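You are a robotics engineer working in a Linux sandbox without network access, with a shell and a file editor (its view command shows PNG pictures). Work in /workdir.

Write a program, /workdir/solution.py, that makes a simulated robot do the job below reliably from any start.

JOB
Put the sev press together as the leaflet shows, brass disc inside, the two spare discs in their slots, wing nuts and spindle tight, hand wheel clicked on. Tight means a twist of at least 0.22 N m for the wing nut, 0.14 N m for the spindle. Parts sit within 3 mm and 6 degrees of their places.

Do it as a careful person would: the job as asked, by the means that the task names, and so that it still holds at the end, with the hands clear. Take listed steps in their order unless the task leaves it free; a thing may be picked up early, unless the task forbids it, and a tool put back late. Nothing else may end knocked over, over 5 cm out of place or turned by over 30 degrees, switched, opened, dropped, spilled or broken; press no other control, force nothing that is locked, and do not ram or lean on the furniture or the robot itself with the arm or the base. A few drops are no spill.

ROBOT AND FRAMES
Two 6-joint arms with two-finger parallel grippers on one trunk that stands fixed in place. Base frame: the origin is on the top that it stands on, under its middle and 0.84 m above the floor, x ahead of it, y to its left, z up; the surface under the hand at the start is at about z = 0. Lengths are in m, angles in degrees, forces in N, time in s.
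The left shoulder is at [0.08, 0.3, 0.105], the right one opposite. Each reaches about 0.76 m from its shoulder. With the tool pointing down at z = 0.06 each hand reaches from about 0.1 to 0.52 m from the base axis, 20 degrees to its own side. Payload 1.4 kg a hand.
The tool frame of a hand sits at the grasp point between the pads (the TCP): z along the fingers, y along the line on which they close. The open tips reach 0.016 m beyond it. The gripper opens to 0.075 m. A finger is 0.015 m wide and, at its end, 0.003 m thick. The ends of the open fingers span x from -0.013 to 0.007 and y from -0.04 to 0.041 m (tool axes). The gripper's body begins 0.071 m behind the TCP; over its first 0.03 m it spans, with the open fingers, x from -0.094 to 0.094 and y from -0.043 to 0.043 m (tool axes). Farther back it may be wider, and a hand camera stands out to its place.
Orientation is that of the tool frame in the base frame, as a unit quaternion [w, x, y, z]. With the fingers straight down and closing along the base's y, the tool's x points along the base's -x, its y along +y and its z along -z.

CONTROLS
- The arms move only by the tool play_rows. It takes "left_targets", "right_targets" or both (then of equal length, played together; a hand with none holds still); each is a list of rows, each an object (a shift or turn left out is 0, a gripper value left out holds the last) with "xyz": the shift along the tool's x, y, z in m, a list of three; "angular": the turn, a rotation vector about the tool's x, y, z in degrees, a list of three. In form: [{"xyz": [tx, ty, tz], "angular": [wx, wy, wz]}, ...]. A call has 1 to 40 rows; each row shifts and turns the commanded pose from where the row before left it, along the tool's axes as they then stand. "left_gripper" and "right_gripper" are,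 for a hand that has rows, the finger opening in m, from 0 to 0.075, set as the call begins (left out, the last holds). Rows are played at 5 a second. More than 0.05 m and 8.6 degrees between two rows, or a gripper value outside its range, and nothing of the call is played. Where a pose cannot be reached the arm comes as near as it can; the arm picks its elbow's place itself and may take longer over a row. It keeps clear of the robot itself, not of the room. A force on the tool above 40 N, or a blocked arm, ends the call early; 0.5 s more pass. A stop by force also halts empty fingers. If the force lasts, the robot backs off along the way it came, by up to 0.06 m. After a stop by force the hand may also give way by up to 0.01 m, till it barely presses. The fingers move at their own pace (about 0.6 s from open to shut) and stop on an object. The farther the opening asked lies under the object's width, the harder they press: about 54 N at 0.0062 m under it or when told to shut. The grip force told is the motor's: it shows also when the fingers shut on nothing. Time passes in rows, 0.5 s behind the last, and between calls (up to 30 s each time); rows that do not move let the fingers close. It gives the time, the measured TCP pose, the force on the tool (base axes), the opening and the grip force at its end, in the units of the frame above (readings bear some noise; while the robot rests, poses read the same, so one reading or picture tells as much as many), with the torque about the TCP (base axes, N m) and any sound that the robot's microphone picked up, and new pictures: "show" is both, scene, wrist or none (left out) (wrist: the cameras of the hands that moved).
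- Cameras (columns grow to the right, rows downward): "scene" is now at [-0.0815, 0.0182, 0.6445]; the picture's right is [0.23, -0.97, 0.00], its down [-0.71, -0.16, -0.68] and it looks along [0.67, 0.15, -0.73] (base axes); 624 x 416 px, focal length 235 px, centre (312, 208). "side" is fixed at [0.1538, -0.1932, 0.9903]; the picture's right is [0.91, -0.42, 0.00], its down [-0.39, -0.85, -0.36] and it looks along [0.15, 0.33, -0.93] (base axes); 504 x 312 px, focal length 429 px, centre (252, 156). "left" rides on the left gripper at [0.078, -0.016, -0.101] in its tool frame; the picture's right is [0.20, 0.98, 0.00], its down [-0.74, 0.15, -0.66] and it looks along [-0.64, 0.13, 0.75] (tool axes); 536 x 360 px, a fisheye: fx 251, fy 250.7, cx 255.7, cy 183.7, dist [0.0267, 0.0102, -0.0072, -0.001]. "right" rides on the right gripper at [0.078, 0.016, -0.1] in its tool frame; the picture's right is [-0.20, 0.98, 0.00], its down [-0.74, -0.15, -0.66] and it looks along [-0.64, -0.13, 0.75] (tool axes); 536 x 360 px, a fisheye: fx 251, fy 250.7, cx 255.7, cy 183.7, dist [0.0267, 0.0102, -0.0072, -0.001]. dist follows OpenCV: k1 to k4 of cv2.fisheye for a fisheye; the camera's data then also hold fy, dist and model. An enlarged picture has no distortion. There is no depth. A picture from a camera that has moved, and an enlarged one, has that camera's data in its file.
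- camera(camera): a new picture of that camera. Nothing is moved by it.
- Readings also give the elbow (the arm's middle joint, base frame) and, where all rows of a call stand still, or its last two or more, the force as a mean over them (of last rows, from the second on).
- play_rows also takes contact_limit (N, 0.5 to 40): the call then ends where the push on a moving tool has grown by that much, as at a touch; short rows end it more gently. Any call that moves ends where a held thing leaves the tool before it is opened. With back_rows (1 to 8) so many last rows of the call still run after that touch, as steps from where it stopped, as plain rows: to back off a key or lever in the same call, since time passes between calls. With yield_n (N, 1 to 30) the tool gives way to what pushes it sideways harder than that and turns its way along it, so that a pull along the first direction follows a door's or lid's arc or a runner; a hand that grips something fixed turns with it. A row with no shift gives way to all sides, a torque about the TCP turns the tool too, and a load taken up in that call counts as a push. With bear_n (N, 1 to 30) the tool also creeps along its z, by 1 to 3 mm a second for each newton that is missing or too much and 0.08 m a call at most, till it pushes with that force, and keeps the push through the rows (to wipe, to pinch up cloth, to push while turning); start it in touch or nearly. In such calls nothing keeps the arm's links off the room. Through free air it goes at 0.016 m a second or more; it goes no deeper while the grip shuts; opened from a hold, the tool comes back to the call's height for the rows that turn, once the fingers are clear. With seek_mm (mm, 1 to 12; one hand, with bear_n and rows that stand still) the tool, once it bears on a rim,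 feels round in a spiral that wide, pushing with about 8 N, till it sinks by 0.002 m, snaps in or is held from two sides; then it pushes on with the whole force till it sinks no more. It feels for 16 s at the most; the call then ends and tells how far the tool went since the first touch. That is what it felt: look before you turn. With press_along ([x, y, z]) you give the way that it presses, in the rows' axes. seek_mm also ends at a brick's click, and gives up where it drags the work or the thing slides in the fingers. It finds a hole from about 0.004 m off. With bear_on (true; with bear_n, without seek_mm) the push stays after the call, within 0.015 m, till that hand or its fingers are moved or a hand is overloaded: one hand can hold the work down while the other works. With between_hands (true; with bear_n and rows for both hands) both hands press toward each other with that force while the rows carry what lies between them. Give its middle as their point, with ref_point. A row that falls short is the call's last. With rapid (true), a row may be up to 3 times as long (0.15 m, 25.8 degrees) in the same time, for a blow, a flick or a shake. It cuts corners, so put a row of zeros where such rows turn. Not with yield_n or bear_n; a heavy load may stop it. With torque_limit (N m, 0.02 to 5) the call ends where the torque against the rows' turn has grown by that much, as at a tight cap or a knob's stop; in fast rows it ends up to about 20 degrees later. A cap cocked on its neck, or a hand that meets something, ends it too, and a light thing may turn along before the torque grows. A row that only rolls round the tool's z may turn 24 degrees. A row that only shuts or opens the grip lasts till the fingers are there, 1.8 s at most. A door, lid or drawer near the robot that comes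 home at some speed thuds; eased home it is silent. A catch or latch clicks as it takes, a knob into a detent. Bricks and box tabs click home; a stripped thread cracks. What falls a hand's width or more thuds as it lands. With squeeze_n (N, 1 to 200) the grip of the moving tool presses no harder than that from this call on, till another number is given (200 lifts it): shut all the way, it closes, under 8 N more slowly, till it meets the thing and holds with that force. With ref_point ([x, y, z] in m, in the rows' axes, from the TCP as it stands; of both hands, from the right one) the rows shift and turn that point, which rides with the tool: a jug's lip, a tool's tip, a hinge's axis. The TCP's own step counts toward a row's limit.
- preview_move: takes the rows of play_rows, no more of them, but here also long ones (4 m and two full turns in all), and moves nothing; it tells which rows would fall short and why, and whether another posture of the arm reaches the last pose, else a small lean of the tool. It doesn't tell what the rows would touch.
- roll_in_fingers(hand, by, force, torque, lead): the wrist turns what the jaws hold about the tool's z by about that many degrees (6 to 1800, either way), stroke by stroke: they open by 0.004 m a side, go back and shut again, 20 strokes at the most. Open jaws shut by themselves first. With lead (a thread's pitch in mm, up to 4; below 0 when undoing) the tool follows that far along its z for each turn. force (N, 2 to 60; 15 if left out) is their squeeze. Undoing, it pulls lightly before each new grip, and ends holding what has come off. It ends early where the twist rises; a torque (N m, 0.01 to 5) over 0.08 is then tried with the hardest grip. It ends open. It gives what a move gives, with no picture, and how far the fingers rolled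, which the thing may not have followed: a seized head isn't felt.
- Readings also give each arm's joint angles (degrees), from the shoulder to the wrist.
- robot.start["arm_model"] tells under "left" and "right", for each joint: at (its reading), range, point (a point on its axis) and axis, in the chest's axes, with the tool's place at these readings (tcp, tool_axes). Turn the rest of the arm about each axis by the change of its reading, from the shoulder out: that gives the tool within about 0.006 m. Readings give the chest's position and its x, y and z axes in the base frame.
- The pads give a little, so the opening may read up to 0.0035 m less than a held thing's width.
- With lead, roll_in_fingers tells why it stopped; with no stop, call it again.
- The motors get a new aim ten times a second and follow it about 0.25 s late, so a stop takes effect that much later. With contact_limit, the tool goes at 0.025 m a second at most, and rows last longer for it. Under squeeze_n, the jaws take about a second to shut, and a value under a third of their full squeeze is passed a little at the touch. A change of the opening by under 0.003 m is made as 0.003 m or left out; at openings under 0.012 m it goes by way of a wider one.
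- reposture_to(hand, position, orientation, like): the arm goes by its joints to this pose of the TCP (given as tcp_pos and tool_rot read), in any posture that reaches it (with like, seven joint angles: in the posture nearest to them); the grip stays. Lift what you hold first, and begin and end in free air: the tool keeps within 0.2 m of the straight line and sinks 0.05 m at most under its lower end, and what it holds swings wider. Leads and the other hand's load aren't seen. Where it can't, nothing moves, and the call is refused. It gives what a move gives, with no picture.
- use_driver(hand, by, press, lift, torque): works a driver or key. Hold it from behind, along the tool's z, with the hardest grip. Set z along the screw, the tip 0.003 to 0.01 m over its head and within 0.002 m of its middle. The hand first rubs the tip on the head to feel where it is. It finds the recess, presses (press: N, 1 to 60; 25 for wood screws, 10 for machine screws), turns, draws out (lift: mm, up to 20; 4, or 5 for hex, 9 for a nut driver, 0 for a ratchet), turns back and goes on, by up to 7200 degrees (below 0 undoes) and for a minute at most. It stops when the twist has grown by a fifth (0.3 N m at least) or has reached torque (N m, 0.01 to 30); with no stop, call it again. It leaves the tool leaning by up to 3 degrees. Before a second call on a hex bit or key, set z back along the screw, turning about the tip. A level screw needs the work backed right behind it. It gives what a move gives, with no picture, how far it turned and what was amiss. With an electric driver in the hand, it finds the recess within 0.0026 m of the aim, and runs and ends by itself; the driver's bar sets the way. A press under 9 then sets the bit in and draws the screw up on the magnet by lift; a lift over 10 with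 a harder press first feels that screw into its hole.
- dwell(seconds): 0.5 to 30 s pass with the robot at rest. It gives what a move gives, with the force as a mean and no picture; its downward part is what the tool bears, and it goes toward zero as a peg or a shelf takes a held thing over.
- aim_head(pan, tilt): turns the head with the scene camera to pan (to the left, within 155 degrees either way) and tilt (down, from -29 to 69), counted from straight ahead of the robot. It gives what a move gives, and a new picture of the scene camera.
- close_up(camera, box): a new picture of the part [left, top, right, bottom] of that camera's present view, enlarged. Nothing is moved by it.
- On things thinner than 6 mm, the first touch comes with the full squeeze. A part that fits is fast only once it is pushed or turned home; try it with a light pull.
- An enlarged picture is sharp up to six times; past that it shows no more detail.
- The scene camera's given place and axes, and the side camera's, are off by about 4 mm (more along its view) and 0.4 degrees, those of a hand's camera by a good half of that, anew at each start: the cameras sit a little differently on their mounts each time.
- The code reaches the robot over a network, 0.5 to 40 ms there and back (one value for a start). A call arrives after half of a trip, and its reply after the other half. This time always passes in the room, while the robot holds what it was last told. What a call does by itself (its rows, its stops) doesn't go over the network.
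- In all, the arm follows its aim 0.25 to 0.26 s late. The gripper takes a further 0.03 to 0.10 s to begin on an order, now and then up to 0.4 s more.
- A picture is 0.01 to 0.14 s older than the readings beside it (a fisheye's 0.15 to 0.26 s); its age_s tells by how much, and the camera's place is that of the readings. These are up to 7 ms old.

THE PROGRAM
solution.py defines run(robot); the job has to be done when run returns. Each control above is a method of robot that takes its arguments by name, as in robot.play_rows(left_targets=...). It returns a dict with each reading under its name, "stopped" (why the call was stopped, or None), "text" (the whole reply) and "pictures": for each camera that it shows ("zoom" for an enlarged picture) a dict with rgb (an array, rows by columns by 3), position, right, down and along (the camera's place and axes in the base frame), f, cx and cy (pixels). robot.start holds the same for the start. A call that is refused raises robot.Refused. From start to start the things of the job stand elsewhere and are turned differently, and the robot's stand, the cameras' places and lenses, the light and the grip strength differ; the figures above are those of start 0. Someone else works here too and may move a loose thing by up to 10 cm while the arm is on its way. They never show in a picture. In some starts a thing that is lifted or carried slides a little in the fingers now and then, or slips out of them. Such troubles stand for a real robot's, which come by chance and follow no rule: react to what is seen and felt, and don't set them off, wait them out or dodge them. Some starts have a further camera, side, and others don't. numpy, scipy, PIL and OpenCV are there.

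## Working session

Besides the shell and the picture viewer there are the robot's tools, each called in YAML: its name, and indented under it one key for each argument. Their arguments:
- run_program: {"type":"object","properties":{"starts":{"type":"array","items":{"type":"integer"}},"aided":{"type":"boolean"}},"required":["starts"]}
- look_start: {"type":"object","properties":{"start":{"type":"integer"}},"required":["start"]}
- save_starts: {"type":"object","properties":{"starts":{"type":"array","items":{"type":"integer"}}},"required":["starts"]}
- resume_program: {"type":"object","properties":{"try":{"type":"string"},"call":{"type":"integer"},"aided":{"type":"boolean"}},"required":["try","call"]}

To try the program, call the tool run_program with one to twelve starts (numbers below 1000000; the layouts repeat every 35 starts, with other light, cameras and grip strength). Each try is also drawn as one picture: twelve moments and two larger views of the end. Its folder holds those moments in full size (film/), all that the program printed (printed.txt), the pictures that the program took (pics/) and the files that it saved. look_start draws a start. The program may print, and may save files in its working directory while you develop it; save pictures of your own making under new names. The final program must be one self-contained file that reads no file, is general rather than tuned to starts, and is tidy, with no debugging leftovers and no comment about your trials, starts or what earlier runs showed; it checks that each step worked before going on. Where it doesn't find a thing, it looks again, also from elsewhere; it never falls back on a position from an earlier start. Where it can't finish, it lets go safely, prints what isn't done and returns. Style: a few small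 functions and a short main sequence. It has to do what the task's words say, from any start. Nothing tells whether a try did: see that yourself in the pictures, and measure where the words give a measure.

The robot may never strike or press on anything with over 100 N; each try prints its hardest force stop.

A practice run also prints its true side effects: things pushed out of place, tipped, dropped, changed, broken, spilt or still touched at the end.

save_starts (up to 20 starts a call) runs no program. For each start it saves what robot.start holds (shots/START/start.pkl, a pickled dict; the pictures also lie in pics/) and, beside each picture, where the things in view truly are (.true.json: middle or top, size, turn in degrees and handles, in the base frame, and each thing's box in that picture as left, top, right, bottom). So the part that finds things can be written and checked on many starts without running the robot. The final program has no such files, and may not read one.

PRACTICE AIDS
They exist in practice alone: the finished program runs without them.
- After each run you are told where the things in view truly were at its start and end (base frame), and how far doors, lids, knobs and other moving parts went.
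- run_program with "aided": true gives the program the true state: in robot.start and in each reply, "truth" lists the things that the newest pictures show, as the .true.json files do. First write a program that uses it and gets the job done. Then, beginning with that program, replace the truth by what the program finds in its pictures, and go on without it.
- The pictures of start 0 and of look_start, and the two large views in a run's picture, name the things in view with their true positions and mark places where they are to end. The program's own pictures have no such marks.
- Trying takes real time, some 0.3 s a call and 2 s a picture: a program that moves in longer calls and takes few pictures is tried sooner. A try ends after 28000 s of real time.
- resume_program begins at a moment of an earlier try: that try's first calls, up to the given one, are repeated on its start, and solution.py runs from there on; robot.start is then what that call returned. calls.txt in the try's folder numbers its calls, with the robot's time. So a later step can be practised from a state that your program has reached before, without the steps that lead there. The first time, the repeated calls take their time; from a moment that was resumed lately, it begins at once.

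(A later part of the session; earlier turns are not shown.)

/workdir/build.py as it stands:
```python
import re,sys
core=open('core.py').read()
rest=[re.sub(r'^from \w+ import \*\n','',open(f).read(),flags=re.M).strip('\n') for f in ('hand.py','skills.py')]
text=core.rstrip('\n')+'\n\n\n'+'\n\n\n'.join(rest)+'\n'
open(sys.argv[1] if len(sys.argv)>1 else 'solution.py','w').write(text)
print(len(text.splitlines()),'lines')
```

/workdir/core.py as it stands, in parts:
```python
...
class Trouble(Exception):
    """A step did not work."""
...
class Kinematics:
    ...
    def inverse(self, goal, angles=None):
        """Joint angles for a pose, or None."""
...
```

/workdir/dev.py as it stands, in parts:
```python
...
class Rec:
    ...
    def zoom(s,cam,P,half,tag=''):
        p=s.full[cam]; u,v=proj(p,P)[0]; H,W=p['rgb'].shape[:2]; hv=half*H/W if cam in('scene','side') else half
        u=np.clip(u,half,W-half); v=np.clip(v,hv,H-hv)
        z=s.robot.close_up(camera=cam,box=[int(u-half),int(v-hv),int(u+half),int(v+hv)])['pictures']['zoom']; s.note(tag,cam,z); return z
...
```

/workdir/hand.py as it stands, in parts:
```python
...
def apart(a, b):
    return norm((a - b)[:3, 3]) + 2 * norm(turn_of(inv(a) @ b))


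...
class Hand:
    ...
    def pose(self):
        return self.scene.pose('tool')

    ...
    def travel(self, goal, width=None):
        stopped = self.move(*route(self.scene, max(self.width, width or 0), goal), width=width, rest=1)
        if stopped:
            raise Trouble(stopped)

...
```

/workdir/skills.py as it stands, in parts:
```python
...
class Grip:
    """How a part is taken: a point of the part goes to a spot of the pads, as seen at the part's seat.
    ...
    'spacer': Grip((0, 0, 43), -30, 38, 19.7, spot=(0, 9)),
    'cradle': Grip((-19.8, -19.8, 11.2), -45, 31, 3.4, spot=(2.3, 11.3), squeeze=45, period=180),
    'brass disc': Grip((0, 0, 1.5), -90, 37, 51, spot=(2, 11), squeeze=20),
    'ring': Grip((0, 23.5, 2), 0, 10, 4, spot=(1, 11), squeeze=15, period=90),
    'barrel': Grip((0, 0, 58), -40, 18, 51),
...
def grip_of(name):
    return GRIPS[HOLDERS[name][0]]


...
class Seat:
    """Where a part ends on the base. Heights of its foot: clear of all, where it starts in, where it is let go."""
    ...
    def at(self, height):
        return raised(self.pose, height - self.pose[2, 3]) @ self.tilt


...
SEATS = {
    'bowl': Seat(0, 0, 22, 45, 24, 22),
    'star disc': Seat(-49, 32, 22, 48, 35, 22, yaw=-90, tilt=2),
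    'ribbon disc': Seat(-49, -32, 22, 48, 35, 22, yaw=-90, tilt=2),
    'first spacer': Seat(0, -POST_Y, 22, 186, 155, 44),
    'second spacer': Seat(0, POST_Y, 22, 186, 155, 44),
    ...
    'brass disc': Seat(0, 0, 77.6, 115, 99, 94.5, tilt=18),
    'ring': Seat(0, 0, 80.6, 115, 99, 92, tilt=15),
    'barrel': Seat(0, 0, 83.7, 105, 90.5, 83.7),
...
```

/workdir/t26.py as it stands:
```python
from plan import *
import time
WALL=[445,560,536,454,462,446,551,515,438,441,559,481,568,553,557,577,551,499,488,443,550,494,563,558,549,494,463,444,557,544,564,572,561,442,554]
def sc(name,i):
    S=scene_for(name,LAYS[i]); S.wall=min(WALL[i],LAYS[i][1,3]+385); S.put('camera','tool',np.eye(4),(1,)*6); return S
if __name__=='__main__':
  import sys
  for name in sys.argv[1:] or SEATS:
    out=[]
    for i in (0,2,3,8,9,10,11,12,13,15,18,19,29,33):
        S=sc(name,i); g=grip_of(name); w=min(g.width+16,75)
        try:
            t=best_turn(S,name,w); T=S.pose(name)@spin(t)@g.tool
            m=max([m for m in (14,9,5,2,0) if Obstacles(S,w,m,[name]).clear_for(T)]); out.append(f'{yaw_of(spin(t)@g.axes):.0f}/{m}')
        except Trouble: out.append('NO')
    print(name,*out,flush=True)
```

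```bash
cd /workdir && for r in 029_start17 029_start25 029_start18; do echo == $r; awk '/===== cradle/,/bring|DONE cradle/' runs/$r/trace.txt | cut -c1-200 | head -60; done
```

```text
== 029_start17
===== cradle 213 real 321
#214 t192 travel n9 tool [-99.6 140.4 184.1 29.0 167.0 -2.9] miss [0.2 0.6 4.3] w20.2/0 F[0.3 -0.4 0.0] Tz0.01   
   look 42 view_from cradle fit 0.56 base 0.58 at [115.9 234.5 15.9 0.0 -0.0 -0.2] 
#216 t194 travel n8 tool [90.3 212.6 78.2 58.6 139.7 -16.3] miss [-2.5 -4.8 -4.8] w20.2/0 F[-0.2 -0.3 0.0] Tz0.03   
   look 43 pick cradle fit 0.83 base 0.56 at [115.6 234.6 15.9 0.0 -0.0 -0.1] 
#219 t196 pick n3 tool [94.7 218.8 52.2 57.9 138.7 -15.6] miss [1.8 1.3 2.2] w20.2/0 F[0.6 0.2 -0.2] Tz-0.01   
   look 44 pick cradle fit 0.83 base 0.55 at [115.5 234.7 15.9 0.0 -0.0 -0.1] 
#222 t197 approach n1 tool [93.7 218.6 43.9 57.7 138.8 -15.6] miss [0.7 1.0 0.3] w20.2/0 F[0.4 -0.3 0.9] Tz0.05   
#223 t198 approach n1 tool [92.5 218.0 39.9 57.9 138.7 -15.8] miss [-0.5 0.3 -0.4] w20.2/0 F[0.3 -0.2 0.1] Tz-0.01   
#224 t198 approach n1 tool [93.0 217.7 38.8 57.9 138.7 -15.8] miss [0.2 0.1 0.1] w20.2/0 F[-0.3 1.0 0.2] Tz-0.01   
#225 t199 approach n1 tool [93.2 217.3 39.0 57.8 138.6 -15.8] miss [0.3 -0.3 0.6] w20.2/0 F[0.3 0.0 0.2] Tz0.04   
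#226 t200 approach n1 tool [92.3 218.0 37.1 57.7 138.8 -15.8] miss [-0.6 0.4 -1.2] w20.2/0 F[0.5 0.0 1.3] Tz0.02   
#227 t202 pick n0 tool [94.0 217.6 38.9 57.8 138.3 -15.6] miss  w7.9/42 F[-0.4 0.7 0.8] Tz0.01   
#228 t203 pick n0 tool [94.0 217.3 38.9 57.8 138.3 -15.6] miss  w19.8/0 F[-1.1 0.1 0.5] Tz0.03   
#229 t204 back_off n5 tool [93.0 216.7 74.6 57.5 138.9 -15.9] miss [-0.8 -0.4 -4.3] w19.8/0 F[0.2 0.2 0.3] Tz-0.03   
#230 t207 travel n8 tool [-101.4 139.8 181.1 29.7 167.3 -2.2] miss [-1.5 -0.2 1.2] w19.8/0 F[-0.1 -0.3 0.1] Tz0.0   
   look 45 view_from cradle fit 0.44 base 0.58 at [115.7 234.6 15.9 0.0 -0.0 -0.1] 
#232 t210 travel n8 tool [91.4 216.9 85.6 57.8 139.5 -15.7] miss [-1.5 -0.6 2.6] w19.8/0 F[-0.2 -0.1 0.5] Tz0.02   
   look 46 pick cradle fit 0.81 base 0.59 at [115.4 232.6 16.0 -0.1 0.0 1.6] 
#235 t211 pick n3 tool [95.7 216.9 51.2 56.3 139.0 -15.6] miss [2.2 2.2 1.1] w19.8/0 F[-0.7 -0.9 0.1] Tz-0.04   
   look 47 pick cradle fit 0.80 base 0.58 at [115.4 232.4 16.0 -0.1 0.0 1.7] 
#238 t212 approach n1 tool [94.8 215.5 42.6 54.9 139.7 -15.7] miss [1.1 0.7 -0.8] w19.8/0 F[0.5 -1.0 0.8] Tz0.0   
#239 t213 approach n1 tool [93.9 214.3 39.2 54.8 139.8 -15.9] miss [0.4 -0.5 -0.6] w19.8/0 F[0.1 0.2 0.8] Tz-0.02   
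#240 t213 approach n1 tool [93.6 214.0 38.3 54.8 139.8 -15.9] miss [0.2 -0.8 -0.2] w19.8/0 F[2.0 1.0 -0.5] Tz-0.06   
#241 t214 approach n1 tool [93.7 215.3 38.2 54.6 139.9 -15.7] miss [0.2 0.6 0.1] w19.8/0 F[-0.5 0.2 -0.6] Tz0.02   
#242 t216 pick n0 tool [95.8 215.7 39.1 55.4 139.1 -15.2] miss  w7.9/41 F[-0.6 0.9 1.3] Tz0.03   
#243 t217 pick n0 tool [94.6 215.5 38.1 55.1 139.9 -15.1] miss  w19.8/0 F[0.2 0.7 0.2] Tz0.0   
#244 t218 back_off n5 tool [93.0 215.6 73.7 55.1 140.4 -15.7] miss [-1.4 0.1 -4.4] w19.8/0 F[-2.4 -0.1 -1.1] Tz-0.02   
#245 t221 travel n8 tool [-98.0 145.8 180.3 29.6 167.1 -2.7] miss [1.6 5.9 0.4] w19.8/0 F[0.4 -0.3 0.7] Tz0.03   
   look 48 view_from cradle fit 0.47 base 0.60 at [115.7 232.4 16.0 -0.1 0.0 1.7] 
#247 t224 travel n8 tool [88.7 207.8 82.7 55.7 140.0 -15.6] miss [-4.3 -6.9 -0.4] w19.8/0 F[-1.4 -0.4 0.0] Tz0.02   
   look 49 pick cradle fit 0.80 base 0.57 at [115.9 231.4 16.0 -0.2 0.1 3.2] 
#250 t225 pick n3 tool [97.9 214.8 53.8 53.9 139.9 -14.9] miss [3.5 2.0 3.6] w19.8/0 F[-0.1 -0.3 0.2] Tz-0.03   
   look 50 pick cradle fit 0.79 base 0.61 at [115.9 231.3 16.0 -0.2 0.1 3.4] 
#253 t226 approach n1 tool [95.5 214.0 41.5 53.3 140.0 -14.6] miss [0.7 0.9 -2.8] w19.8/0 F[-1.5 -0.9 -0.3] Tz0.0   
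#254 t227 approach n1 tool [94.9 213.3 39.1 53.4 140.6 -15.2] miss [0.3 0.2 -0.4] w19.8/0 F[-3.3 -2.1 -0.6] Tz0.02   
#255 t227 approach n1 tool [94.5 213.7 38.9 53.3 140.6 -15.2] miss [-0.0 0.7 0.4] w19.8/0 F[0.0 0.0 -1.4] Tz-0.03   
#256 t228 approach n1 tool [94.6 213.1 38.9 53.4 140.6 -15.2] miss [0.1 0.0 0.5] w19.8/0 F[0.0 -0.2 -0.5] Tz0.0   
#257 t229 approach n1 tool [94.6 212.8 38.9 53.5 140.7 -15.4] miss [0.1 -0.2 0.4] w19.8/0 F[0.4 0.4 0.7] Tz-0.03   
#258 t230 approach n1 tool [94.1 212.5 38.7 53.5 140.7 -15.4] miss [-0.3 -0.5 0.2] w19.8/0 F[0.6 0.7 -0.3] Tz-0.02   
#259 t232 pick n0 tool [95.1 212.7 38.7 53.4 140.5 -15.2] miss  w4.0/52 F[-1.4 0.0 -0.6] Tz-0.03   
   look 51 pick cradle fit 0.79 base 0.58 at [115.7 231.5 15.8 -0.2 0.3 4.3] inhand [0.1 -0.8 0.6 -0.5 0.3 -0.7]
#262 t234 pick n4 cradle [111.1 231.1 52.9 -0.3 1.6 4.5] miss [-3.8 -0.3 -7.4] w4.0/52 F[0.0 0.4 -0.9] Tz-0.01   
#263 t238 travel n16 cradle [-0.9 -2.7 186.9 0.6 -0.3 -0.2] miss [-0.9 -2.9 0.6] w4.0/52 F[1.2 -1.0 0.7] Tz0.01   
   look 52 bring cradle fit 0.76 base 0.74 at [-0.9 -3.3 186.7 1.2 -0.2 -0.2] inhand [-0.1 -0.8 0.9 -0.6 0.5 -0.9]
== 029_start25
===== cradle 208 real 310
#209 t191 travel n10 tool [-97.2 138.8 181.7 29.0 166.7 -3.1] miss [2.4 -1.3 1.7] w19.2/0 F[-0.4 0.3 1.0] Tz0.02   
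   look 41 view_from cradle fit 0.56 base 0.65 at [115.9 234.6 15.9 0.0 -0.0 -0.2] 
#211 t193 travel n8 tool [90.1 213.5 81.5 58.5 139.6 -16.0] miss [-3.1 -3.9 -1.5] w19.2/0 F[-0.8 -0.3 -0.5] Tz0.05   
   look 42 pick cradle fit 0.85 base 0.64 at [115.6 234.7 15.9 -0.0 -0.0 -0.1] 
#214 t195 pick n3 tool [94.5 219.3 52.5 57.9 139.0 -15.7] miss [1.6 1.6 2.5] w19.2/0 F[-0.6 -1.1 0.4] Tz0.01   
   look 43 pick cradle fit 0.85 base 0.59 at [115.5 234.7 15.9 -0.0 0.0 -0.1] 
#217 t196 approach n1 tool [92.4 218.8 42.0 58.1 139.2 -15.9] miss [-0.6 1.1 -1.8] w19.2/0 F[0.5 0.8 -0.2] Tz0.0   
#218 t196 approach n1 tool [93.3 217.6 40.1 58.1 139.1 -15.7] miss [0.3 -0.1 0.5] w19.2/0 F[0.9 0.4 0.3] Tz0.04   
#219 t197 approach n1 tool [93.2 218.2 38.6 58.1 139.1 -15.7] miss [0.3 0.6 -0.2] w19.2/0 F[-1.0 -0.6 -0.4] Tz0.01   
#220 t199 pick n0 tool [95.9 218.4 39.5 58.2 138.3 -15.2] miss  w7.7/44 F[-0.9 -0.4 1.6] Tz0.03   
#221 t200 pick n0 tool [95.5 218.2 38.8 58.1 138.4 -15.4] miss  w19.9/0 F[-0.1 1.3 -0.5] Tz-0.03   
#222 t202 back_off n5 tool [93.0 218.3 72.7 57.9 139.1 -16.2] miss [-2.3 0.3 -6.2] w19.9/0 F[-1.0 -0.3 0.0] Tz-0.02   
#223 t204 travel n8 tool [-101.1 140.8 183.2 30.0 167.0 -2.8] miss [-1.3 0.9 3.3] w19.9/0 F[0.5 -0.4 0.2] Tz0.02   
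   look 44 view_from cradle fit 0.54 base 0.67 at [115.6 234.7 15.9 -0.0 0.0 -0.1] 
#225 t207 travel n8 tool [92.3 217.5 83.4 57.6 139.3 -15.8] miss [-0.5 -0.1 0.4] w19.9/0 F[-0.9 -0.3 -1.3] Tz-0.01   
   look 45 pick cradle fit 0.84 base 0.64 at [116.7 234.3 15.9 -0.1 0.1 1.1] 
#228 t208 pick n3 tool [96.7 217.9 52.4 56.9 139.1 -15.6] miss [2.2 0.9 2.3] w19.9/0 F[-0.4 0.7 1.0] Tz-0.04   
   look 46 pick cradle fit 0.83 base 0.59 at [116.7 234.3 15.9 -0.1 0.1 1.2] 
#231 t209 approach n1 tool [94.8 216.9 43.9 55.9 139.8 -15.4] miss [0.0 -0.0 0.0] w19.9/0 F[-1.0 0.6 0.5] Tz-0.04   
#232 t210 approach n1 tool [94.0 216.9 40.4 55.9 139.8 -15.4] miss [-0.6 0.2 0.0] w19.9/0 F[1.0 1.0 0.0] Tz-0.05   
#233 t211 approach n1 tool [93.6 216.7 39.3 55.7 139.9 -15.4] miss [-0.9 -0.0 0.3] w19.9/0 F[0.3 0.5 0.5] Tz0.0   
#234 t211 approach n1 tool [94.1 216.9 38.1 55.9 140.0 -15.6] miss [-0.3 0.1 -0.5] w19.9/0 F[-0.8 -0.3 1.4] Tz-0.01   
#235 t213 pick n0 tool [96.5 217.0 39.1 55.8 139.5 -14.9] miss  w7.7/46 F[-0.5 0.0 1.1] Tz0.01   
#236 t214 pick n0 tool [95.3 216.7 38.2 55.8 139.6 -15.5] miss  w19.9/0 F[-0.1 -0.4 -0.3] Tz-0.02   
#237 t216 back_off n5 tool [95.2 216.4 72.4 55.6 140.2 -16.0] miss [0.1 -0.3 -5.8] w19.9/0 F[-0.5 -0.2 -0.5] Tz-0.02   
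#238 t218 travel n8 tool [-100.5 142.1 182.3 29.5 167.2 -2.6] miss [-0.6 2.1 2.3] w19.9/0 F[-0.8 -0.6 -0.4] Tz-0.05   
   look 47 view_from cradle fit 0.50 base 0.64 at [116.8 234.3 15.9 -0.1 0.1 1.2] 
#240 t221 travel n8 tool [97.6 212.6 84.2 56.7 139.6 -15.2] miss [3.0 -4.3 1.1] w19.9/0 F[0.4 0.3 -0.5] Tz-0.06   
   look 48 pick cradle fit 0.83 base 0.62 at [117.1 233.5 16.0 -0.2 0.1 3.0] 
#243 t222 pick n3 tool [93.8 215.5 49.1 53.9 140.1 -15.2] miss [-1.7 0.2 -1.1] w19.9/0 F[-1.8 0.3 0.8] Tz0.0   
   look 49 pick cradle fit 0.82 base 0.62 at [117.1 233.4 15.9 -0.2 0.2 3.0] 
#246 t223 approach n1 tool [95.5 216.8 43.5 54.0 140.3 -15.3] miss [0.3 1.5 1.0] w19.9/0 F[-2.6 -1.3 -0.7] Tz0.03   
#247 t224 approach n1 tool [96.2 216.4 42.2 53.7 140.4 -15.3] miss [0.7 0.9 1.9] w19.9/0 F[-0.5 -0.7 0.2] Tz-0.02   
#248 t225 approach n1 tool [95.9 216.1 40.0 53.8 140.3 -15.3] miss [0.3 0.8 0.3] w19.9/0 F[0.3 0.0 0.0] Tz0.0   
#249 t226 approach n1 tool [95.5 213.8 36.9 53.9 140.5 -15.3] miss [-0.2 -1.5 -1.9] w19.9/0 F[0.5 0.9 -0.1] Tz-0.02   
#250 t226 approach n1 tool [95.1 214.5 37.1 53.7 140.4 -15.4] miss [-0.5 -0.6 -0.6] w19.9/0 F[0.3 0.6 -0.5] Tz0.0   
#251 t227 approach n1 tool [94.9 215.4 37.0 53.5 140.5 -15.3] miss [-0.6 0.3 -0.7] w19.9/0 F[-0.3 -0.2 -0.2] Tz0.03   
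#252 t228 approach n1 tool [95.0 215.0 36.7 53.8 140.5 -15.5] miss [-0.6 -0.3 -1.0] w19.9/0 F[-0.1 -0.1 -0.6] Tz0.02   
#253 t230 pick n0 tool [95.3 214.7 40.6 53.6 140.2 -15.4] miss  w3.8/58 F[0.0 0.2 -0.5] Tz-0.01   
   look 50 pick cradle fit 0.80 base 0.62 at [116.8 231.8 17.5 0.2 0.1 5.7] inhand [-0.8 -0.5 1.7 -1.7 0.6 -1.9]
#256 t232 pick n4 cradle [114.0 230.0 51.9 0.1 1.2 5.6] miss [-2.3 -1.6 -10.1] w3.8/58 F[-2.7 0.0 -2.6] Tz-0.04   
#257 t236 travel n16 cradle [-2.4 1.1 187.1 0.9 -0.2 0.1] miss [-2.4 0.8 0.8] w3.8/58 F[0.5 0.7 -0.4] Tz-0.07   
   look 51 bring cradle fit 0.77 base 0.78 at [-2.5 1.7 187.0 1.2 -0.3 0.7] inhand [-1.1 -0.5 1.9 -2.0 0.7 -2.2]
== 029_start18
===== cradle 203 real 285
#204 t184 travel n10 tool [-100.1 141.0 181.8 29.6 166.8 -3.1] miss [-0.6 0.9 2.1] w19.6/0 F[-0.2 -1.3 -0.2] Tz0.03   
   look 41 view_from cradle fit 0.56 base 0.64 at [116.2 234.6 15.9 -0.0 -0.1 -0.2] 
#206 t187 travel n8 tool [91.9 216.6 82.1 58.3 139.2 -16.0] miss [-1.4 -1.1 -0.9] w19.6/0 F[-0.2 0.4 0.4] Tz-0.01   
   look 42 pick cradle fit 0.84 base 0.62 at [115.9 234.8 15.9 -0.0 -0.1 -0.2] 
#209 t188 pick n3 tool [94.9 219.4 51.9 57.6 138.8 -16.1] miss [1.7 1.7 1.9] w19.6/0 F[0.8 -0.3 -0.3] Tz0.03   
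   look 43 pick cradle fit 0.84 base 0.57 at [115.8 234.8 15.9 -0.0 -0.0 -0.1] 
#212 t189 approach n1 tool [94.4 217.8 43.3 57.9 138.6 -15.8] miss [1.0 -0.0 -0.2] w19.6/0 F[-0.4 -0.1 1.0] Tz-0.01   
#213 t190 approach n1 tool [93.2 217.7 40.8 57.8 138.8 -15.8] miss [-0.1 -0.0 0.6] w19.6/0 F[0.1 -0.2 0.7] Tz0.05   
#214 t191 approach n1 tool [93.6 217.9 38.4 57.8 138.8 -16.0] miss [0.4 0.2 -0.7] w19.6/0 F[-0.4 0.4 0.1] Tz-0.04   
#215 t193 pick n0 tool [94.5 217.9 39.0 57.9 138.5 -15.7] miss  w3.9/56 F[-0.2 0.4 0.8] Tz-0.01   
   look 44 pick cradle fit 0.80 base 0.57 at [116.8 235.0 16.1 -0.2 -0.8 0.4] inhand [0.1 -0.7 0.7 -0.3 -0.2 -0.2]
#218 t195 pick n4 cradle [112.4 233.9 54.1 -0.6 0.4 0.6] miss [-3.6 -1.2 -6.4] w3.9/56 F[-0.1 -0.6 -2.0] Tz-0.01   
#219 t199 travel n16 cradle [-0.9 -1.8 184.9 0.4 -0.2 -0.3] miss [-1.0 -1.9 -1.3] w3.9/56 F[0.0 -0.3 0.0] Tz-0.02   
   look 45 bring cradle fit 0.77 base 0.73 at [-1.0 -1.0 184.8 0.7 -0.1 0.1] inhand [-0.0 -0.7 0.8 -0.4 -0.2 -0.3]
```

```bash
cd /workdir && cat plan.py && cat > t38.py <<'EOF'
from t26 import *
np.set_printoptions(precision=0,suppress=True,linewidth=200)
import sys
def margins(name,g,h):
    out=[]
    for i in range(35):
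        S=sc(name,i); K=S.kinematics
        q=K.inverse(S.pose('base')@SEATS[name].at(h)@g.tool)
        if q is None: out.append((-99,0)); continue
        m=np.minimum(q-K.range[:,0],K.range[:,1]-q); out.append((m.min(),m.argmin()+1))
    out.sort(); return ' '.join(f'{m:.0f}(j{j})' for m,j in out[:4])
print(sc('ring',0).kinematics.range.T)
for name in SEATS: print(name,margins(name,grip_of(name),SEATS[name].clear))
for lean in (10,15,18):
  for h in (110,115): print(lean,h,margins('ring',Grip((0,23.5,2),0,lean,4,spot=(1,11)),h))
EOF
python t38.py
```

```text
# offline feasibility of grips with the run-time obstacle map
import pickle,json
from skills import *
np.set_printoptions(precision=1,suppress=True,linewidth=200)
LAYS=[]
for s in range(35):
    b=json.load(open(f'shots/{s}/pics/000_scene.true.json'))['things'][0]
    LAYS.append(frame((b["centre"][0]*1000,b["centre"][1]*1000,0),(0,0,b["yaw"]+90))@frame((7.6,0,0)))
P=np.array([[*L[:2,3],yaw_of(L)] for L in LAYS])
EXT=[LAYS[i] for i in sorted({*P.argmin(0),*P.argmax(0),np.hypot(P[:,0]-60,P[:,1]-300).argmax()})]
WALLY=355; KEEP_OUT=FLOUR_BOWL+LEAFLET+[Solid(rect(-600,600,WALLY,700),0,900)]
KIN=Kinematics(pickle.load(open('shots/0/start.pkl','rb')))
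def scene_for(name,L):
    S=Scene(KIN,['mat','base',*HOLDERS]); S.put('mat',None,L,STANDING); S.put('base','mat',np.eye(4),STANDING); S.shape.update(mat=SHAPES['mat'],base=SHAPES['base']); done=True
    for n,(k,*p) in HOLDERS.items():
        done=done and n!=name; S.put(n,'base',SEATS[n].pose if done else frame(p),STANDING); S.shape[n]=SHAPES[k]
    return S
class Room:
    def __init__(s,name,width,skip=()):
        s.name=name; s.S=scene_for(name,np.eye(4)); s.pts=cloud(gripper_shape(width)+CAMERA_BODY)
        s.obs=[(n,s.S.pose(n),sol) for n in s.S.shape if n not in(name,'mat',*skip) for sol in s.S.shape[n]]+[('wall',np.eye(4),k) for k in KEEP_OUT]
    def gap(s,T):
        X=apply(T,s.pts); best=(X[:,2].min()-8+5,'floor')
        for n,p,sol in s.obs:
            Q=apply(inv(p),X); Q=Q[norm(Q-sol.centre,axis=1)<sol.radius+30]
            if len(Q):
                d=(Q@sol.planes[:,:3].T+sol.planes[:,3]).max(1)
                for h in sol.holes[:1]: d=np.maximum(d,-(Q@h[:,:3].T+h[:,3])[:,np.abs(h[:,2])<.5].max(1))
                best=min(best,(d.min(),n))
        return best
    def reach(s,T):
        out=(99,0)
        for L in EXT:
            q=KIN.inverse(L@T)
            if q is None: return (-99,0)
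            m=np.minimum(q-KIN.range[:,0],KIN.range[:,1]-q); wall=WALLY-45-apply(inv(L),KIN.motors(q))[:,1].max()
            out=min(out,(m.min(),m.argmin()+1),(wall/2,9))
        return out
    def text(s,T,up):
        g=min(s.gap(T),s.gap(raised(T,up/2)),s.gap(raised(T,up))); r=min(s.reach(T),s.reach(raised(T,up))); return f'{g[0]:.0f}{g[1][:4]}/r{r[0]:.0f}j{r[1]}'+('*' if g[0]>4 and r[0]>3 else ''),min(g[0],r[0]*1.5)
def table(name,grips,low=None,only=-99,skip=()):
    seat=SEATS[name]; w=grips[0][1].width; A=Room(name,min(w+14,75)); B=Room(name,min(w+8,75),skip)
    for label,g in grips:
        b=B.text(seat.at(low or seat.release)@g.tool,seat.clear-(low or seat.release))
        if b[1]<only: continue
        a=max([A.text(frame(HOLDERS[name][1:])@spin(t)@g.tool,45)+(t,) for t in g.turns if abs(yaw_of(spin(t)@g.axes))<120 and (len(g.turns)<20 or t%20==0)],key=lambda x:min(x[1],12),default=('-',-99,0))
        if a[1]>=only: print(label,'pick',a[0],'turn',a[2],'place',b[0],flush=True)
[[-148.  -88.    2.  -88.    2. -118.]
 [ 173.  118.  175.   88.  178.  118.]]
bowl 36(j4) 36(j4) 37(j4) 37(j4)
star disc 18(j4) 18(j4) 18(j4) 18(j4)
ribbon disc 13(j4) 13(j4) 13(j4) 13(j4)
first spacer 26(j4) 26(j4) 26(j4) 27(j4)
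second spacer 24(j4) 25(j4) 25(j4) 25(j4)
cradle 23(j4) 24(j4) 24(j4) 24(j4)
brass disc 16(j4) 16(j4) 16(j4) 16(j4)
ring -2(j4) -2(j4) -2(j4) -2(j4)
barrel 16(j4) 17(j4) 17(j4) 17(j4)
piston 14(j4) 15(j4) 15(j4) 15(j4)
bridge 10(j4) 11(j4) 11(j4) 11(j4)
first nut 11(j4) 11(j4) 12(j4) 13(j4)
second nut 9(j4) 9(j4) 9(j4) 10(j4)
spindle 12(j4) 12(j4) 13(j4) 13(j4)
wheel 16(j4) 16(j4) 16(j4) 16(j4)
10 110 -1(j4) -1(j4) -1(j4) -1(j4)
10 115 -2(j4) -2(j4) -2(j4) -2(j4)
15 110 4(j4) 5(j4) 5(j4) 5(j4)
15 115 3(j4) 3(j4) 3(j4) 4(j4)
18 110 8(j4) 8(j4) 8(j4) 9(j4)
18 115 6(j4) 6(j4) 7(j4) 7(j4)
```

```bash
cd /workdir && mkdir -p old/v5 && cp core.py hand.py skills.py dbg.py old/v5/ && python - <<'EOF'
import re
s=open('skills.py').read()
s=s.replace("Grip((-19.8, -19.8, 11.2), -45","Grip((-19.8, -19.8, 12.5), -45")
s=s.replace("Grip((0, 23.5, 2), 0, 10, 4,","Grip((0, 23.5, 2), 0, 17, 4,")
s=s.replace("Seat(0, 0, 80.6, 115, 99, 92, tilt=15)","Seat(0, 0, 80.6, 111, 99, 92, tilt=15)")
open('skills.py','w').write(s)
s=open('hand.py').read()
s=s.replace("""        if stopped:
            raise Trouble(stopped)""","""        if stopped and (stopped != 'out of reach' or apart(self.pose, goal) > 20):
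            raise Trouble(stopped)""")
open('hand.py','w').write(s)
EOF
python t26.py ring && python build.py && cp solution.py old/sol_v5.py
```

```text
ring 90/14 90/14 90/14 90/14 90/14 90/14 90/14 90/14 90/14 90/14 90/14 90/14 90/14 90/14
1202 lines
```

run_program:
  starts: [26,27]

```text
start 26: the program ran to its end; ended at 1190 s after 1005 calls; force stops 0; side effects: none; picture: runs/030_start26/film.png
truly, at the start (base frame, m): press base middle [0.368, 0.078, 0.092], turned -85.0 degrees; catch bowl middle [0.232, 0.363, 0.021], turned -85.0 degrees; black spacer middle [0.316, 0.375, 0.033], turned -85.0 degrees; black spacer middle [0.32, 0.32, 0.033], turned -85.0 degrees; disc cradle middle [0.471, 0.322, 0.026], turned -85.0 degrees; brass sev disc middle [0.387, 0.386, 0.018], turned -85.0 degrees; steel star disc middle [0.406, 0.217, 0.033], turned -175.0 degrees; copper ribbon disc middle [0.403, 0.257, 0.033], turned -175.0 degrees; red sealing ring middle [0.393, 0.316, 0.018], turned -85.0 degrees; brass barrel middle [0.24, 0.263, 0.043], turned -85.0 degrees; piston middle [0.239, 0.186, 0.035], turned -85.0 degrees; top bridge middle [0.49, 0.093, 0.025], turned -85.0 degrees; wing nut middle [0.251, 0.043, 0.018], turned 5.0 degrees; wing nut middle [0.255, -0.007, 0.018], turned 5.0 degrees; spindle middle [0.325, 0.26, 0.039], turned -85.0 degrees; black hand wheel middle [0.246, 0.11, 0.02], turned -85.0 degrees
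truly, at the end (base frame, m): press base middle [0.367, 0.077, 0.092], turned -86.0 degrees; catch bowl middle [0.377, 0.078, 0.035], turned 134.0 degrees; black spacer middle [0.371, 0.139, 0.047], turned -126.0 degrees; black spacer middle [0.381, 0.015, 0.047], turned -104.0 degrees; disc cradle middle [0.376, 0.077, 0.081], turned -86.0 degrees; brass sev disc middle [0.376, 0.078, 0.079], turned 105.0 degrees; steel star disc middle [0.324, 0.105, 0.048], turned 94.0 degrees; copper ribbon disc middle [0.329, 0.042, 0.048], turned 94.0 degrees; red sealing ring middle [0.375, 0.078, 0.083], turned -178.0 degrees; brass barrel middle [0.376, 0.078, 0.119], turned -116.0 degrees; piston middle [0.375, 0.078, 0.108], turned -114.0 degrees; top bridge middle [0.374, 0.077, 0.164], turned -86.0 degrees; wing nut middle [0.37, 0.14, 0.173], turned -18.0 degrees; wing nut middle [0.38, 0.016, 0.173], turned -41.0 degrees; spindle middle [0.374, 0.077, 0.173], turned -86.0 degrees; black hand wheel middle [0.374, 0.077, 0.203], turned -129.0 degrees
cradle: it has slipped from the fingers
wheel: it has slipped from the fingers
The press is put together.

start 27: the program ran to its end; ended at 413 s after 478 calls; force stops 0; side effects: none; picture: runs/030_start27/film.png
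truly, at the start (base frame, m): press base middle [0.366, 0.081, 0.092], turned -90.0 degrees; catch bowl middle [0.253, 0.376, 0.021], turned -90.0 degrees; black spacer middle [0.338, 0.381, 0.033], turned -90.0 degrees; black spacer middle [0.338, 0.326, 0.033], turned -90.0 degrees; disc cradle middle [0.488, 0.317, 0.026], turned -90.0 degrees; brass sev disc middle [0.41, 0.387, 0.018], turned -90.0 degrees; steel star disc middle [0.416, 0.217, 0.033], turned -180.0 degrees; copper ribbon disc middle [0.416, 0.257, 0.033], turned -180.0 degrees; red sealing ring middle [0.41, 0.317, 0.018], turned -90.0 degrees; brass barrel middle [0.254, 0.276, 0.043], turned -90.0 degrees; piston middle [0.247, 0.199, 0.035], turned -90.0 degrees; top bridge middle [0.489, 0.087, 0.025], turned -90.0 degrees; wing nut middle [0.247, 0.056, 0.018], turned 0.0 degrees; wing nut middle [0.248, 0.006, 0.018], turned 0.0 degrees; spindle middle [0.339, 0.266, 0.039], turned -90.0 degrees; black hand wheel middle [0.247, 0.123, 0.02], turned -90.0 degrees
truly, at the end (base frame, m): press base middle [0.367, 0.081, 0.092], turned -90.0 degrees; catch bowl middle [0.374, 0.082, 0.035], turned 130.0 degrees; black spacer middle [0.375, 0.143, 0.047], turned -131.0 degrees; black spacer middle [0.375, 0.019, 0.047], turned -120.0 degrees; disc cradle middle [0.375, 0.082, 0.081], turned -90.0 degrees; brass sev disc middle [0.375, 0.081, 0.079], turned 100.0 degrees; steel star disc middle [0.326, 0.115, 0.048], turned -90.0 degrees; copper ribbon disc middle [0.326, 0.047, 0.048], turned 90.0 degrees; red sealing ring middle [0.376, 0.082, 0.083], turned 178.0 degrees; brass barrel middle [0.374, 0.082, 0.119], turned -128.0 degrees; piston middle [0.377, 0.082, 0.109], turned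 -129.0 degrees; top bridge middle [0.489, 0.087, 0.025], turned -90.0 degrees; wing nut middle [0.248, 0.056, 0.018], turned 0.0 degrees; wing nut middle [0.248, 0.006, 0.018], turned 0.0 degrees; spindle middle [0.339, 0.266, 0.039], turned -90.0 degrees; black hand wheel middle [0.247, 0.123, 0.02], turned -90.0 degrees
piston: the piston does not sit right
piston: no room to take the piston
piston: no room to take the piston
piston: no room to take the piston
Stopped: no room to take the piston.
Not done: piston, bridge, first nut, second nut, spindle, wheel
```

```bash
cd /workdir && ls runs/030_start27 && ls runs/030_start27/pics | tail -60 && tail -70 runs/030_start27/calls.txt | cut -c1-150
```

```text
calls.txt
film
film.png
pics
printed.txt
solution.py
465_left.json
465_left.png
466_zoom.json
466_zoom.png
467_zoom.json
467_zoom.png
473_left.json
473_left.png
474_zoom.json
474_zoom.png
475_zoom.json
475_zoom.png
489_left.json
489_left.png
490_zoom.json
490_zoom.png
492_left.json
492_left.png
493_left.json
493_left.png
494_zoom.json
494_zoom.png
496_left.json
496_left.png
497_left.json
497_left.png
498_zoom.json
498_zoom.png
500_left.json
500_left.png
501_left.json
501_left.png
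502_zoom.json
502_zoom.png
504_left.json
504_left.png
505_left.json
505_left.png
506_zoom.json
506_zoom.png
507_left.json
507_left.png
508_zoom.json
508_zoom.png
509_left.json
509_left.png
510_zoom.json
510_zoom.png
511_left.json
511_left.png
512_zoom.json
512_zoom.png
514_left.json
514_left.png
515_left.json
515_left.png
516_zoom.json
516_zoom.png
518_left.json
518_left.png
409 365.6 s close_up
410 368.2 s play_rows
411 368.2 s camera
412 370.1 s play_rows
413 370.1 s camera
414 370.1 s close_up
415 371.6 s play_rows
416 371.6 s camera
417 371.7 s close_up
418 372.6 s play_rows
419 373.3 s play_rows
420 374.1 s play_rows
421 376.0 s play_rows
422 376.0 s camera
423 376.1 s close_up
424 377.8 s play_rows
425 381.3 s play_rows
426 381.3 s camera
427 381.4 s close_up
428 381.4 s close_up
429 382.5 s play_rows
430 383.2 s play_rows
431 384.0 s play_rows
432 384.7 s play_rows
433 385.4 s play_rows
434 385.5 s camera
435 385.5 s close_up
436 385.5 s close_up
437 386.6 s play_rows
438 387.4 s play_rows
439 388.1 s play_rows
440 388.9 s play_rows
441 389.6 s play_rows
442 390.3 s play_rows
443 391.1 s play_rows
444 393.0 s play_rows
445 395.0 s play_rows
446 395.7 s play_rows
447 396.8 s play_rows
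448 398.4 s play_rows
449 398.4 s camera
450 398.4 s close_up
451 401.1 s play_rows
452 401.1 s camera
453 401.3 s camera
454 401.3 s close_up
455 403.2 s play_rows
456 403.2 s camera
457 403.3 s camera
458 403.4 s close_up
459 406.2 s play_rows
460 406.2 s camera
461 406.4 s camera
462 406.4 s close_up
463 408.7 s play_rows
464 408.7 s camera
465 409.2 s camera
466 409.2 s close_up
467 409.4 s camera
468 409.4 s close_up
469 409.7 s camera
470 409.7 s close_up
471 409.9 s camera
472 410.0 s close_up
473 411.4 s play_rows
474 411.4 s camera
475 411.6 s camera
476 411.6 s close_up
477 413.0 s play_rows
478 413.0 s camera
```

View /workdir/runs/030_start27/film.png

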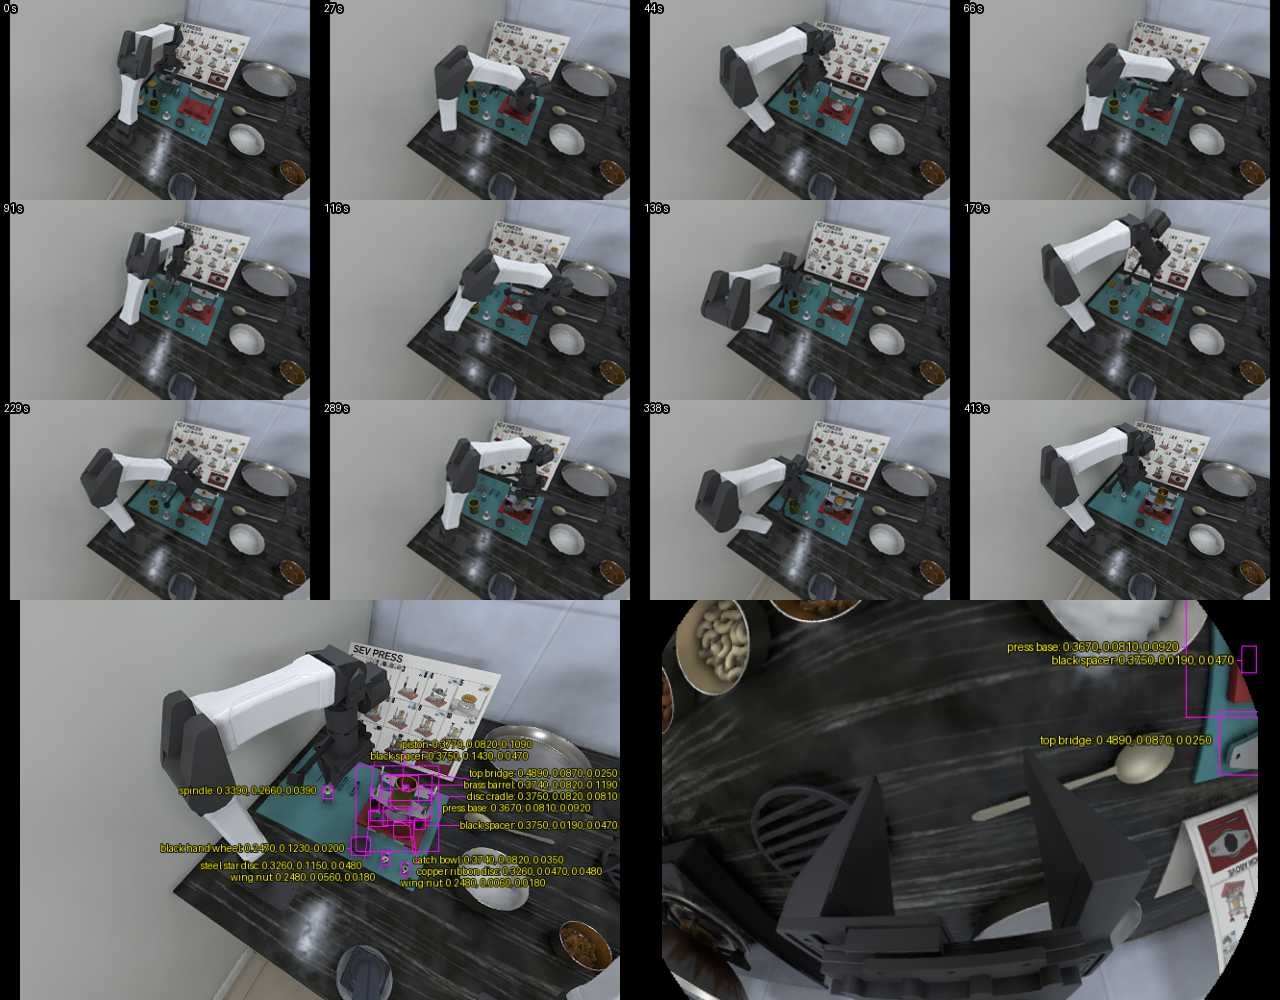

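```bash
cd /workdir && cat mont.py && ls runs/030_start27/pics/*.png | tail -24 | xargs -n1 basename | tr '\n' ' ' && python - <<'EOF'
import cv2,glob,numpy as np
fs=sorted(glob.glob('runs/030_start27/pics/*zoom.png'))
print([f[-12:] for f in fs[-12:]])
ims=[]
for f in fs[-11:-3]:
    im=cv2.imread(f); im=cv2.resize(im,(330,330)); im=cv2.convertScaleAbs(im,alpha=1.4); cv2.putText(im,f[-12:-4],(5,15),0,.5,(0,255,255)); ims.append(im)
cv2.imwrite('tmp/a.png',np.vstack([np.hstack(ims[:4]),np.hstack(ims[4:])]))
EOF
grep -h "DONE piston" runs/02[89]*/trace.txt; grep -h "DONE barrel" runs/02[89]*/trace.txt;  grep -h "DONE ring" runs/02[89]*/trace.txt
```

```text
import sys, cv2, numpy as np
def mont(ims, cols, scale=1.0, labels=None):
    h=max(i.shape[0] for i in ims); w=max(i.shape[1] for i in ims)
    rows=(len(ims)+cols-1)//cols
    M=np.zeros((rows*h,cols*w,3),np.uint8)
    for k,i in enumerate(ims):
        r,c=divmod(k,cols); M[r*h:r*h+i.shape[0],c*w:c*w+i.shape[1]]=i
    if scale!=1: M=cv2.resize(M,None,fx=scale,fy=scale,interpolation=cv2.INTER_AREA if scale<1 else cv2.INTER_CUBIC)
    if labels:
        for k,l in enumerate(labels):
            r,c=divmod(k,cols); cv2.putText(M,str(l),(int(c*w*scale)+3,int(r*h*scale)+14),0,0.45,(0,255,255),1)
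    return M
if __name__=='__main__':
    out=sys.argv[1]; cols=int(sys.argv[2]); sc=float(sys.argv[3]); fs=sys.argv[4:]
    cv2.imwrite(out,mont([cv2.imread(f) for f in fs],cols,sc,[f.split('/')[-1][:-4] for f in fs]))
489_left.png 490_zoom.png 492_left.png 493_left.png 494_zoom.png 496_left.png 497_left.png 498_zoom.png 500_left.png 501_left.png 502_zoom.png 504_left.png 505_left.png 506_zoom.png 507_left.png 508_zoom.png 509_left.png 510_zoom.png 511_left.png 512_zoom.png 514_left.png 515_left.png 516_zoom.png 518_left.png ['467_zoom.png', '474_zoom.png', '475_zoom.png', '490_zoom.png', '494_zoom.png', '498_zoom.png', '502_zoom.png', '506_zoom.png', '508_zoom.png', '510_zoom.png', '512_zoom.png', '516_zoom.png']
DONE piston #393 t342 [0.1 0.3 80.6 -0.6 0.1 -0.0] 0.86
DONE piston #449 t380 [0.0 0.3 80.5 -0.6 -0.0 0.0] 0.94
DONE piston #386 t333 [-0.1 -0.1 80.6 0.1 -0.4 -0.0] 0.97
DONE piston #402 t357 [-0.0 0.3 80.5 -0.7 -0.1 -0.0] 0.94
DONE piston #408 t366 [-0.0 0.2 80.5 -0.4 -0.1 -0.0] 0.95
DONE piston #477 t423 [0.3 0.2 80.6 -0.4 0.4 -0.0] 0.96
DONE piston #395 t347 [-0.1 0.4 80.5 -0.8 -0.2 -0.0] 0.96
DONE piston #413 t368 [0.1 0.1 80.6 -0.3 0.1 -0.0] 0.97
DONE piston #393 t340 [0.3 0.1 80.6 -0.2 0.3 -0.0] 0.91
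DONE piston #397 t344 [0.1 0.6 80.5 -1.3 0.1 0.0] 0.84
DONE piston #422 t364 [0.4 0.3 80.6 -0.6 0.6 -0.0] 0.97
DONE piston #435 t385 [-0.0 -0.0 80.6 -0.0 -0.1 -0.0] 0.94
DONE piston #420 t352 [-0.0 0.1 80.6 -0.3 -0.2 -0.0] 0.93
DONE barrel #353 t310 [1.0 -0.2 84.3 -0.1 -0.1 -0.2] 0.88
DONE barrel #412 t350 [-0.0 -0.3 84.3 -0.0 -0.2 0.3] 0.91
DONE barrel #347 t302 [1.0 -0.0 84.4 -0.1 -0.1 -0.3] 0.90
DONE barrel #367 t327 [1.3 -0.3 84.2 -0.1 -0.1 0.1] 0.90
DONE barrel #368 t331 [0.3 0.3 84.1 -0.2 -0.2 0.4] 0.92
DONE barrel #439 t392 [1.4 0.5 84.2 -0.2 -0.2 -0.2] 0.90
DONE barrel #357 t316 [0.4 -0.4 84.1 -0.2 -0.2 -0.2] 0.89
DONE barrel #374 t326 [1.5 -0.1 84.3 -0.1 -0.1 -0.1] 0.89
DONE barrel #357 t310 [0.6 -0.2 84.1 -0.1 -0.2 -0.4] 0.86
DONE barrel #354 t310 [0.4 0.3 84.3 -0.1 -0.2 -0.0] 0.92
DONE barrel #382 t331 [1.8 -1.1 84.3 -0.1 -0.1 -0.1] 0.92
DONE barrel #394 t352 [0.9 -0.3 84.4 -0.1 -0.1 0.1] 0.92
DONE barrel #360 t311 [-0.2 -0.6 84.4 -0.1 -0.2 0.1] 0.90
DONE ring #316 t280 [-1.7 0.2 80.0 0.9 1.2 -0.2] 0.52
DONE ring #375 t322 [-1.4 0.6 79.9 0.7 0.8 0.4] 0.51
DONE ring #314 t276 [-0.6 0.2 81.0 -0.0 -0.0 0.0] 0.86
DONE ring #327 t295 [-1.5 0.2 79.8 0.7 1.4 0.0] 0.56
DONE ring #329 t299 [-0.3 0.4 80.4 1.9 -3.3 0.2] 0.65
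DONE ring #364 t324 [-0.2 0.6 81.0 -0.2 -0.0 -0.1] 0.82
DONE ring #322 t288 [-1.7 0.7 79.9 0.7 1.2 0.4] 0.51
DONE ring #334 t294 [-0.4 0.4 80.4 1.2 -2.5 0.1] 0.64
DONE ring #317 t279 [-1.2 0.1 80.1 -0.6 0.4 -0.6] 0.52
DONE ring #315 t278 [-2.1 0.6 79.9 1.0 0.9 -0.0] 0.54
DONE ring #332 t290 [-0.3 0.1 81.2 1.2 -4.6 -0.3] 0.37
DONE ring #358 t323 [-1.4 0.1 79.9 -0.0 0.3 -0.1] 0.50
DONE ring #325 t282 [-0.2 0.2 81.0 -0.1 -0.3 0.1] 0.83
```

View /workdir/tmp/a.png

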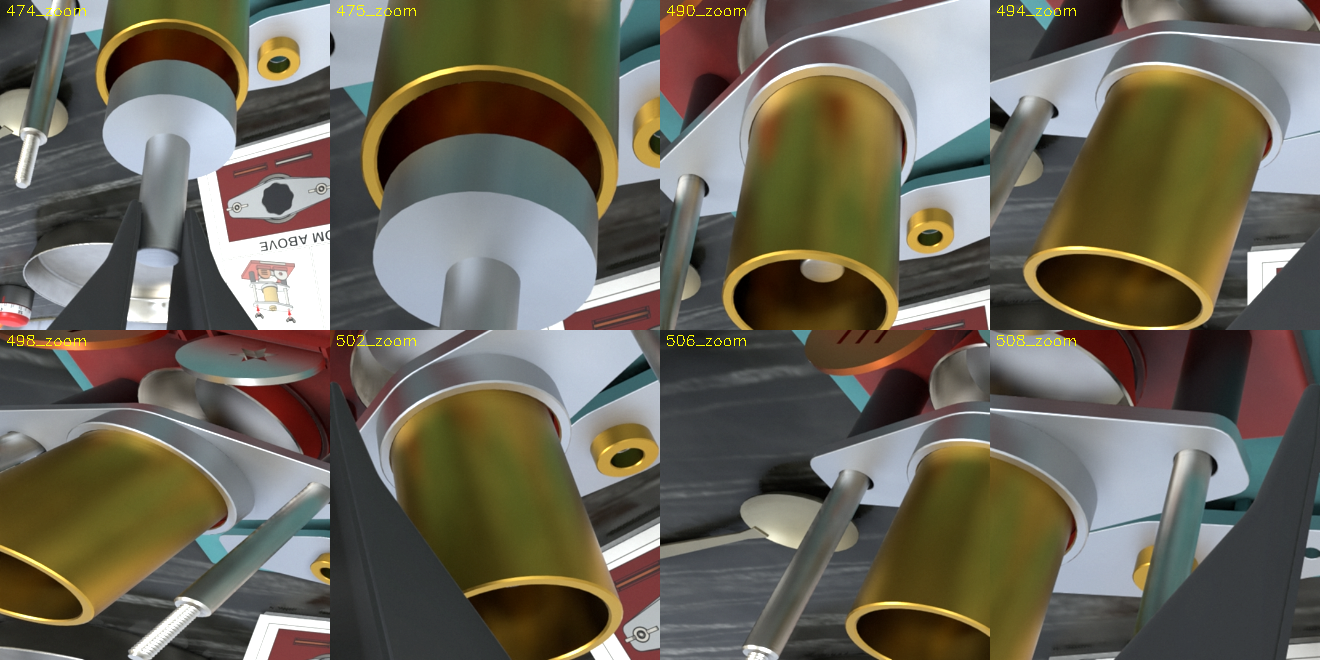

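```bash
cd /workdir && cat > solution.py <<'EOF'
def run(robot):
    r=robot.camera(camera='scene')
    for t in r['truth']: print(t)
EOF
```

```text
(no output)
```

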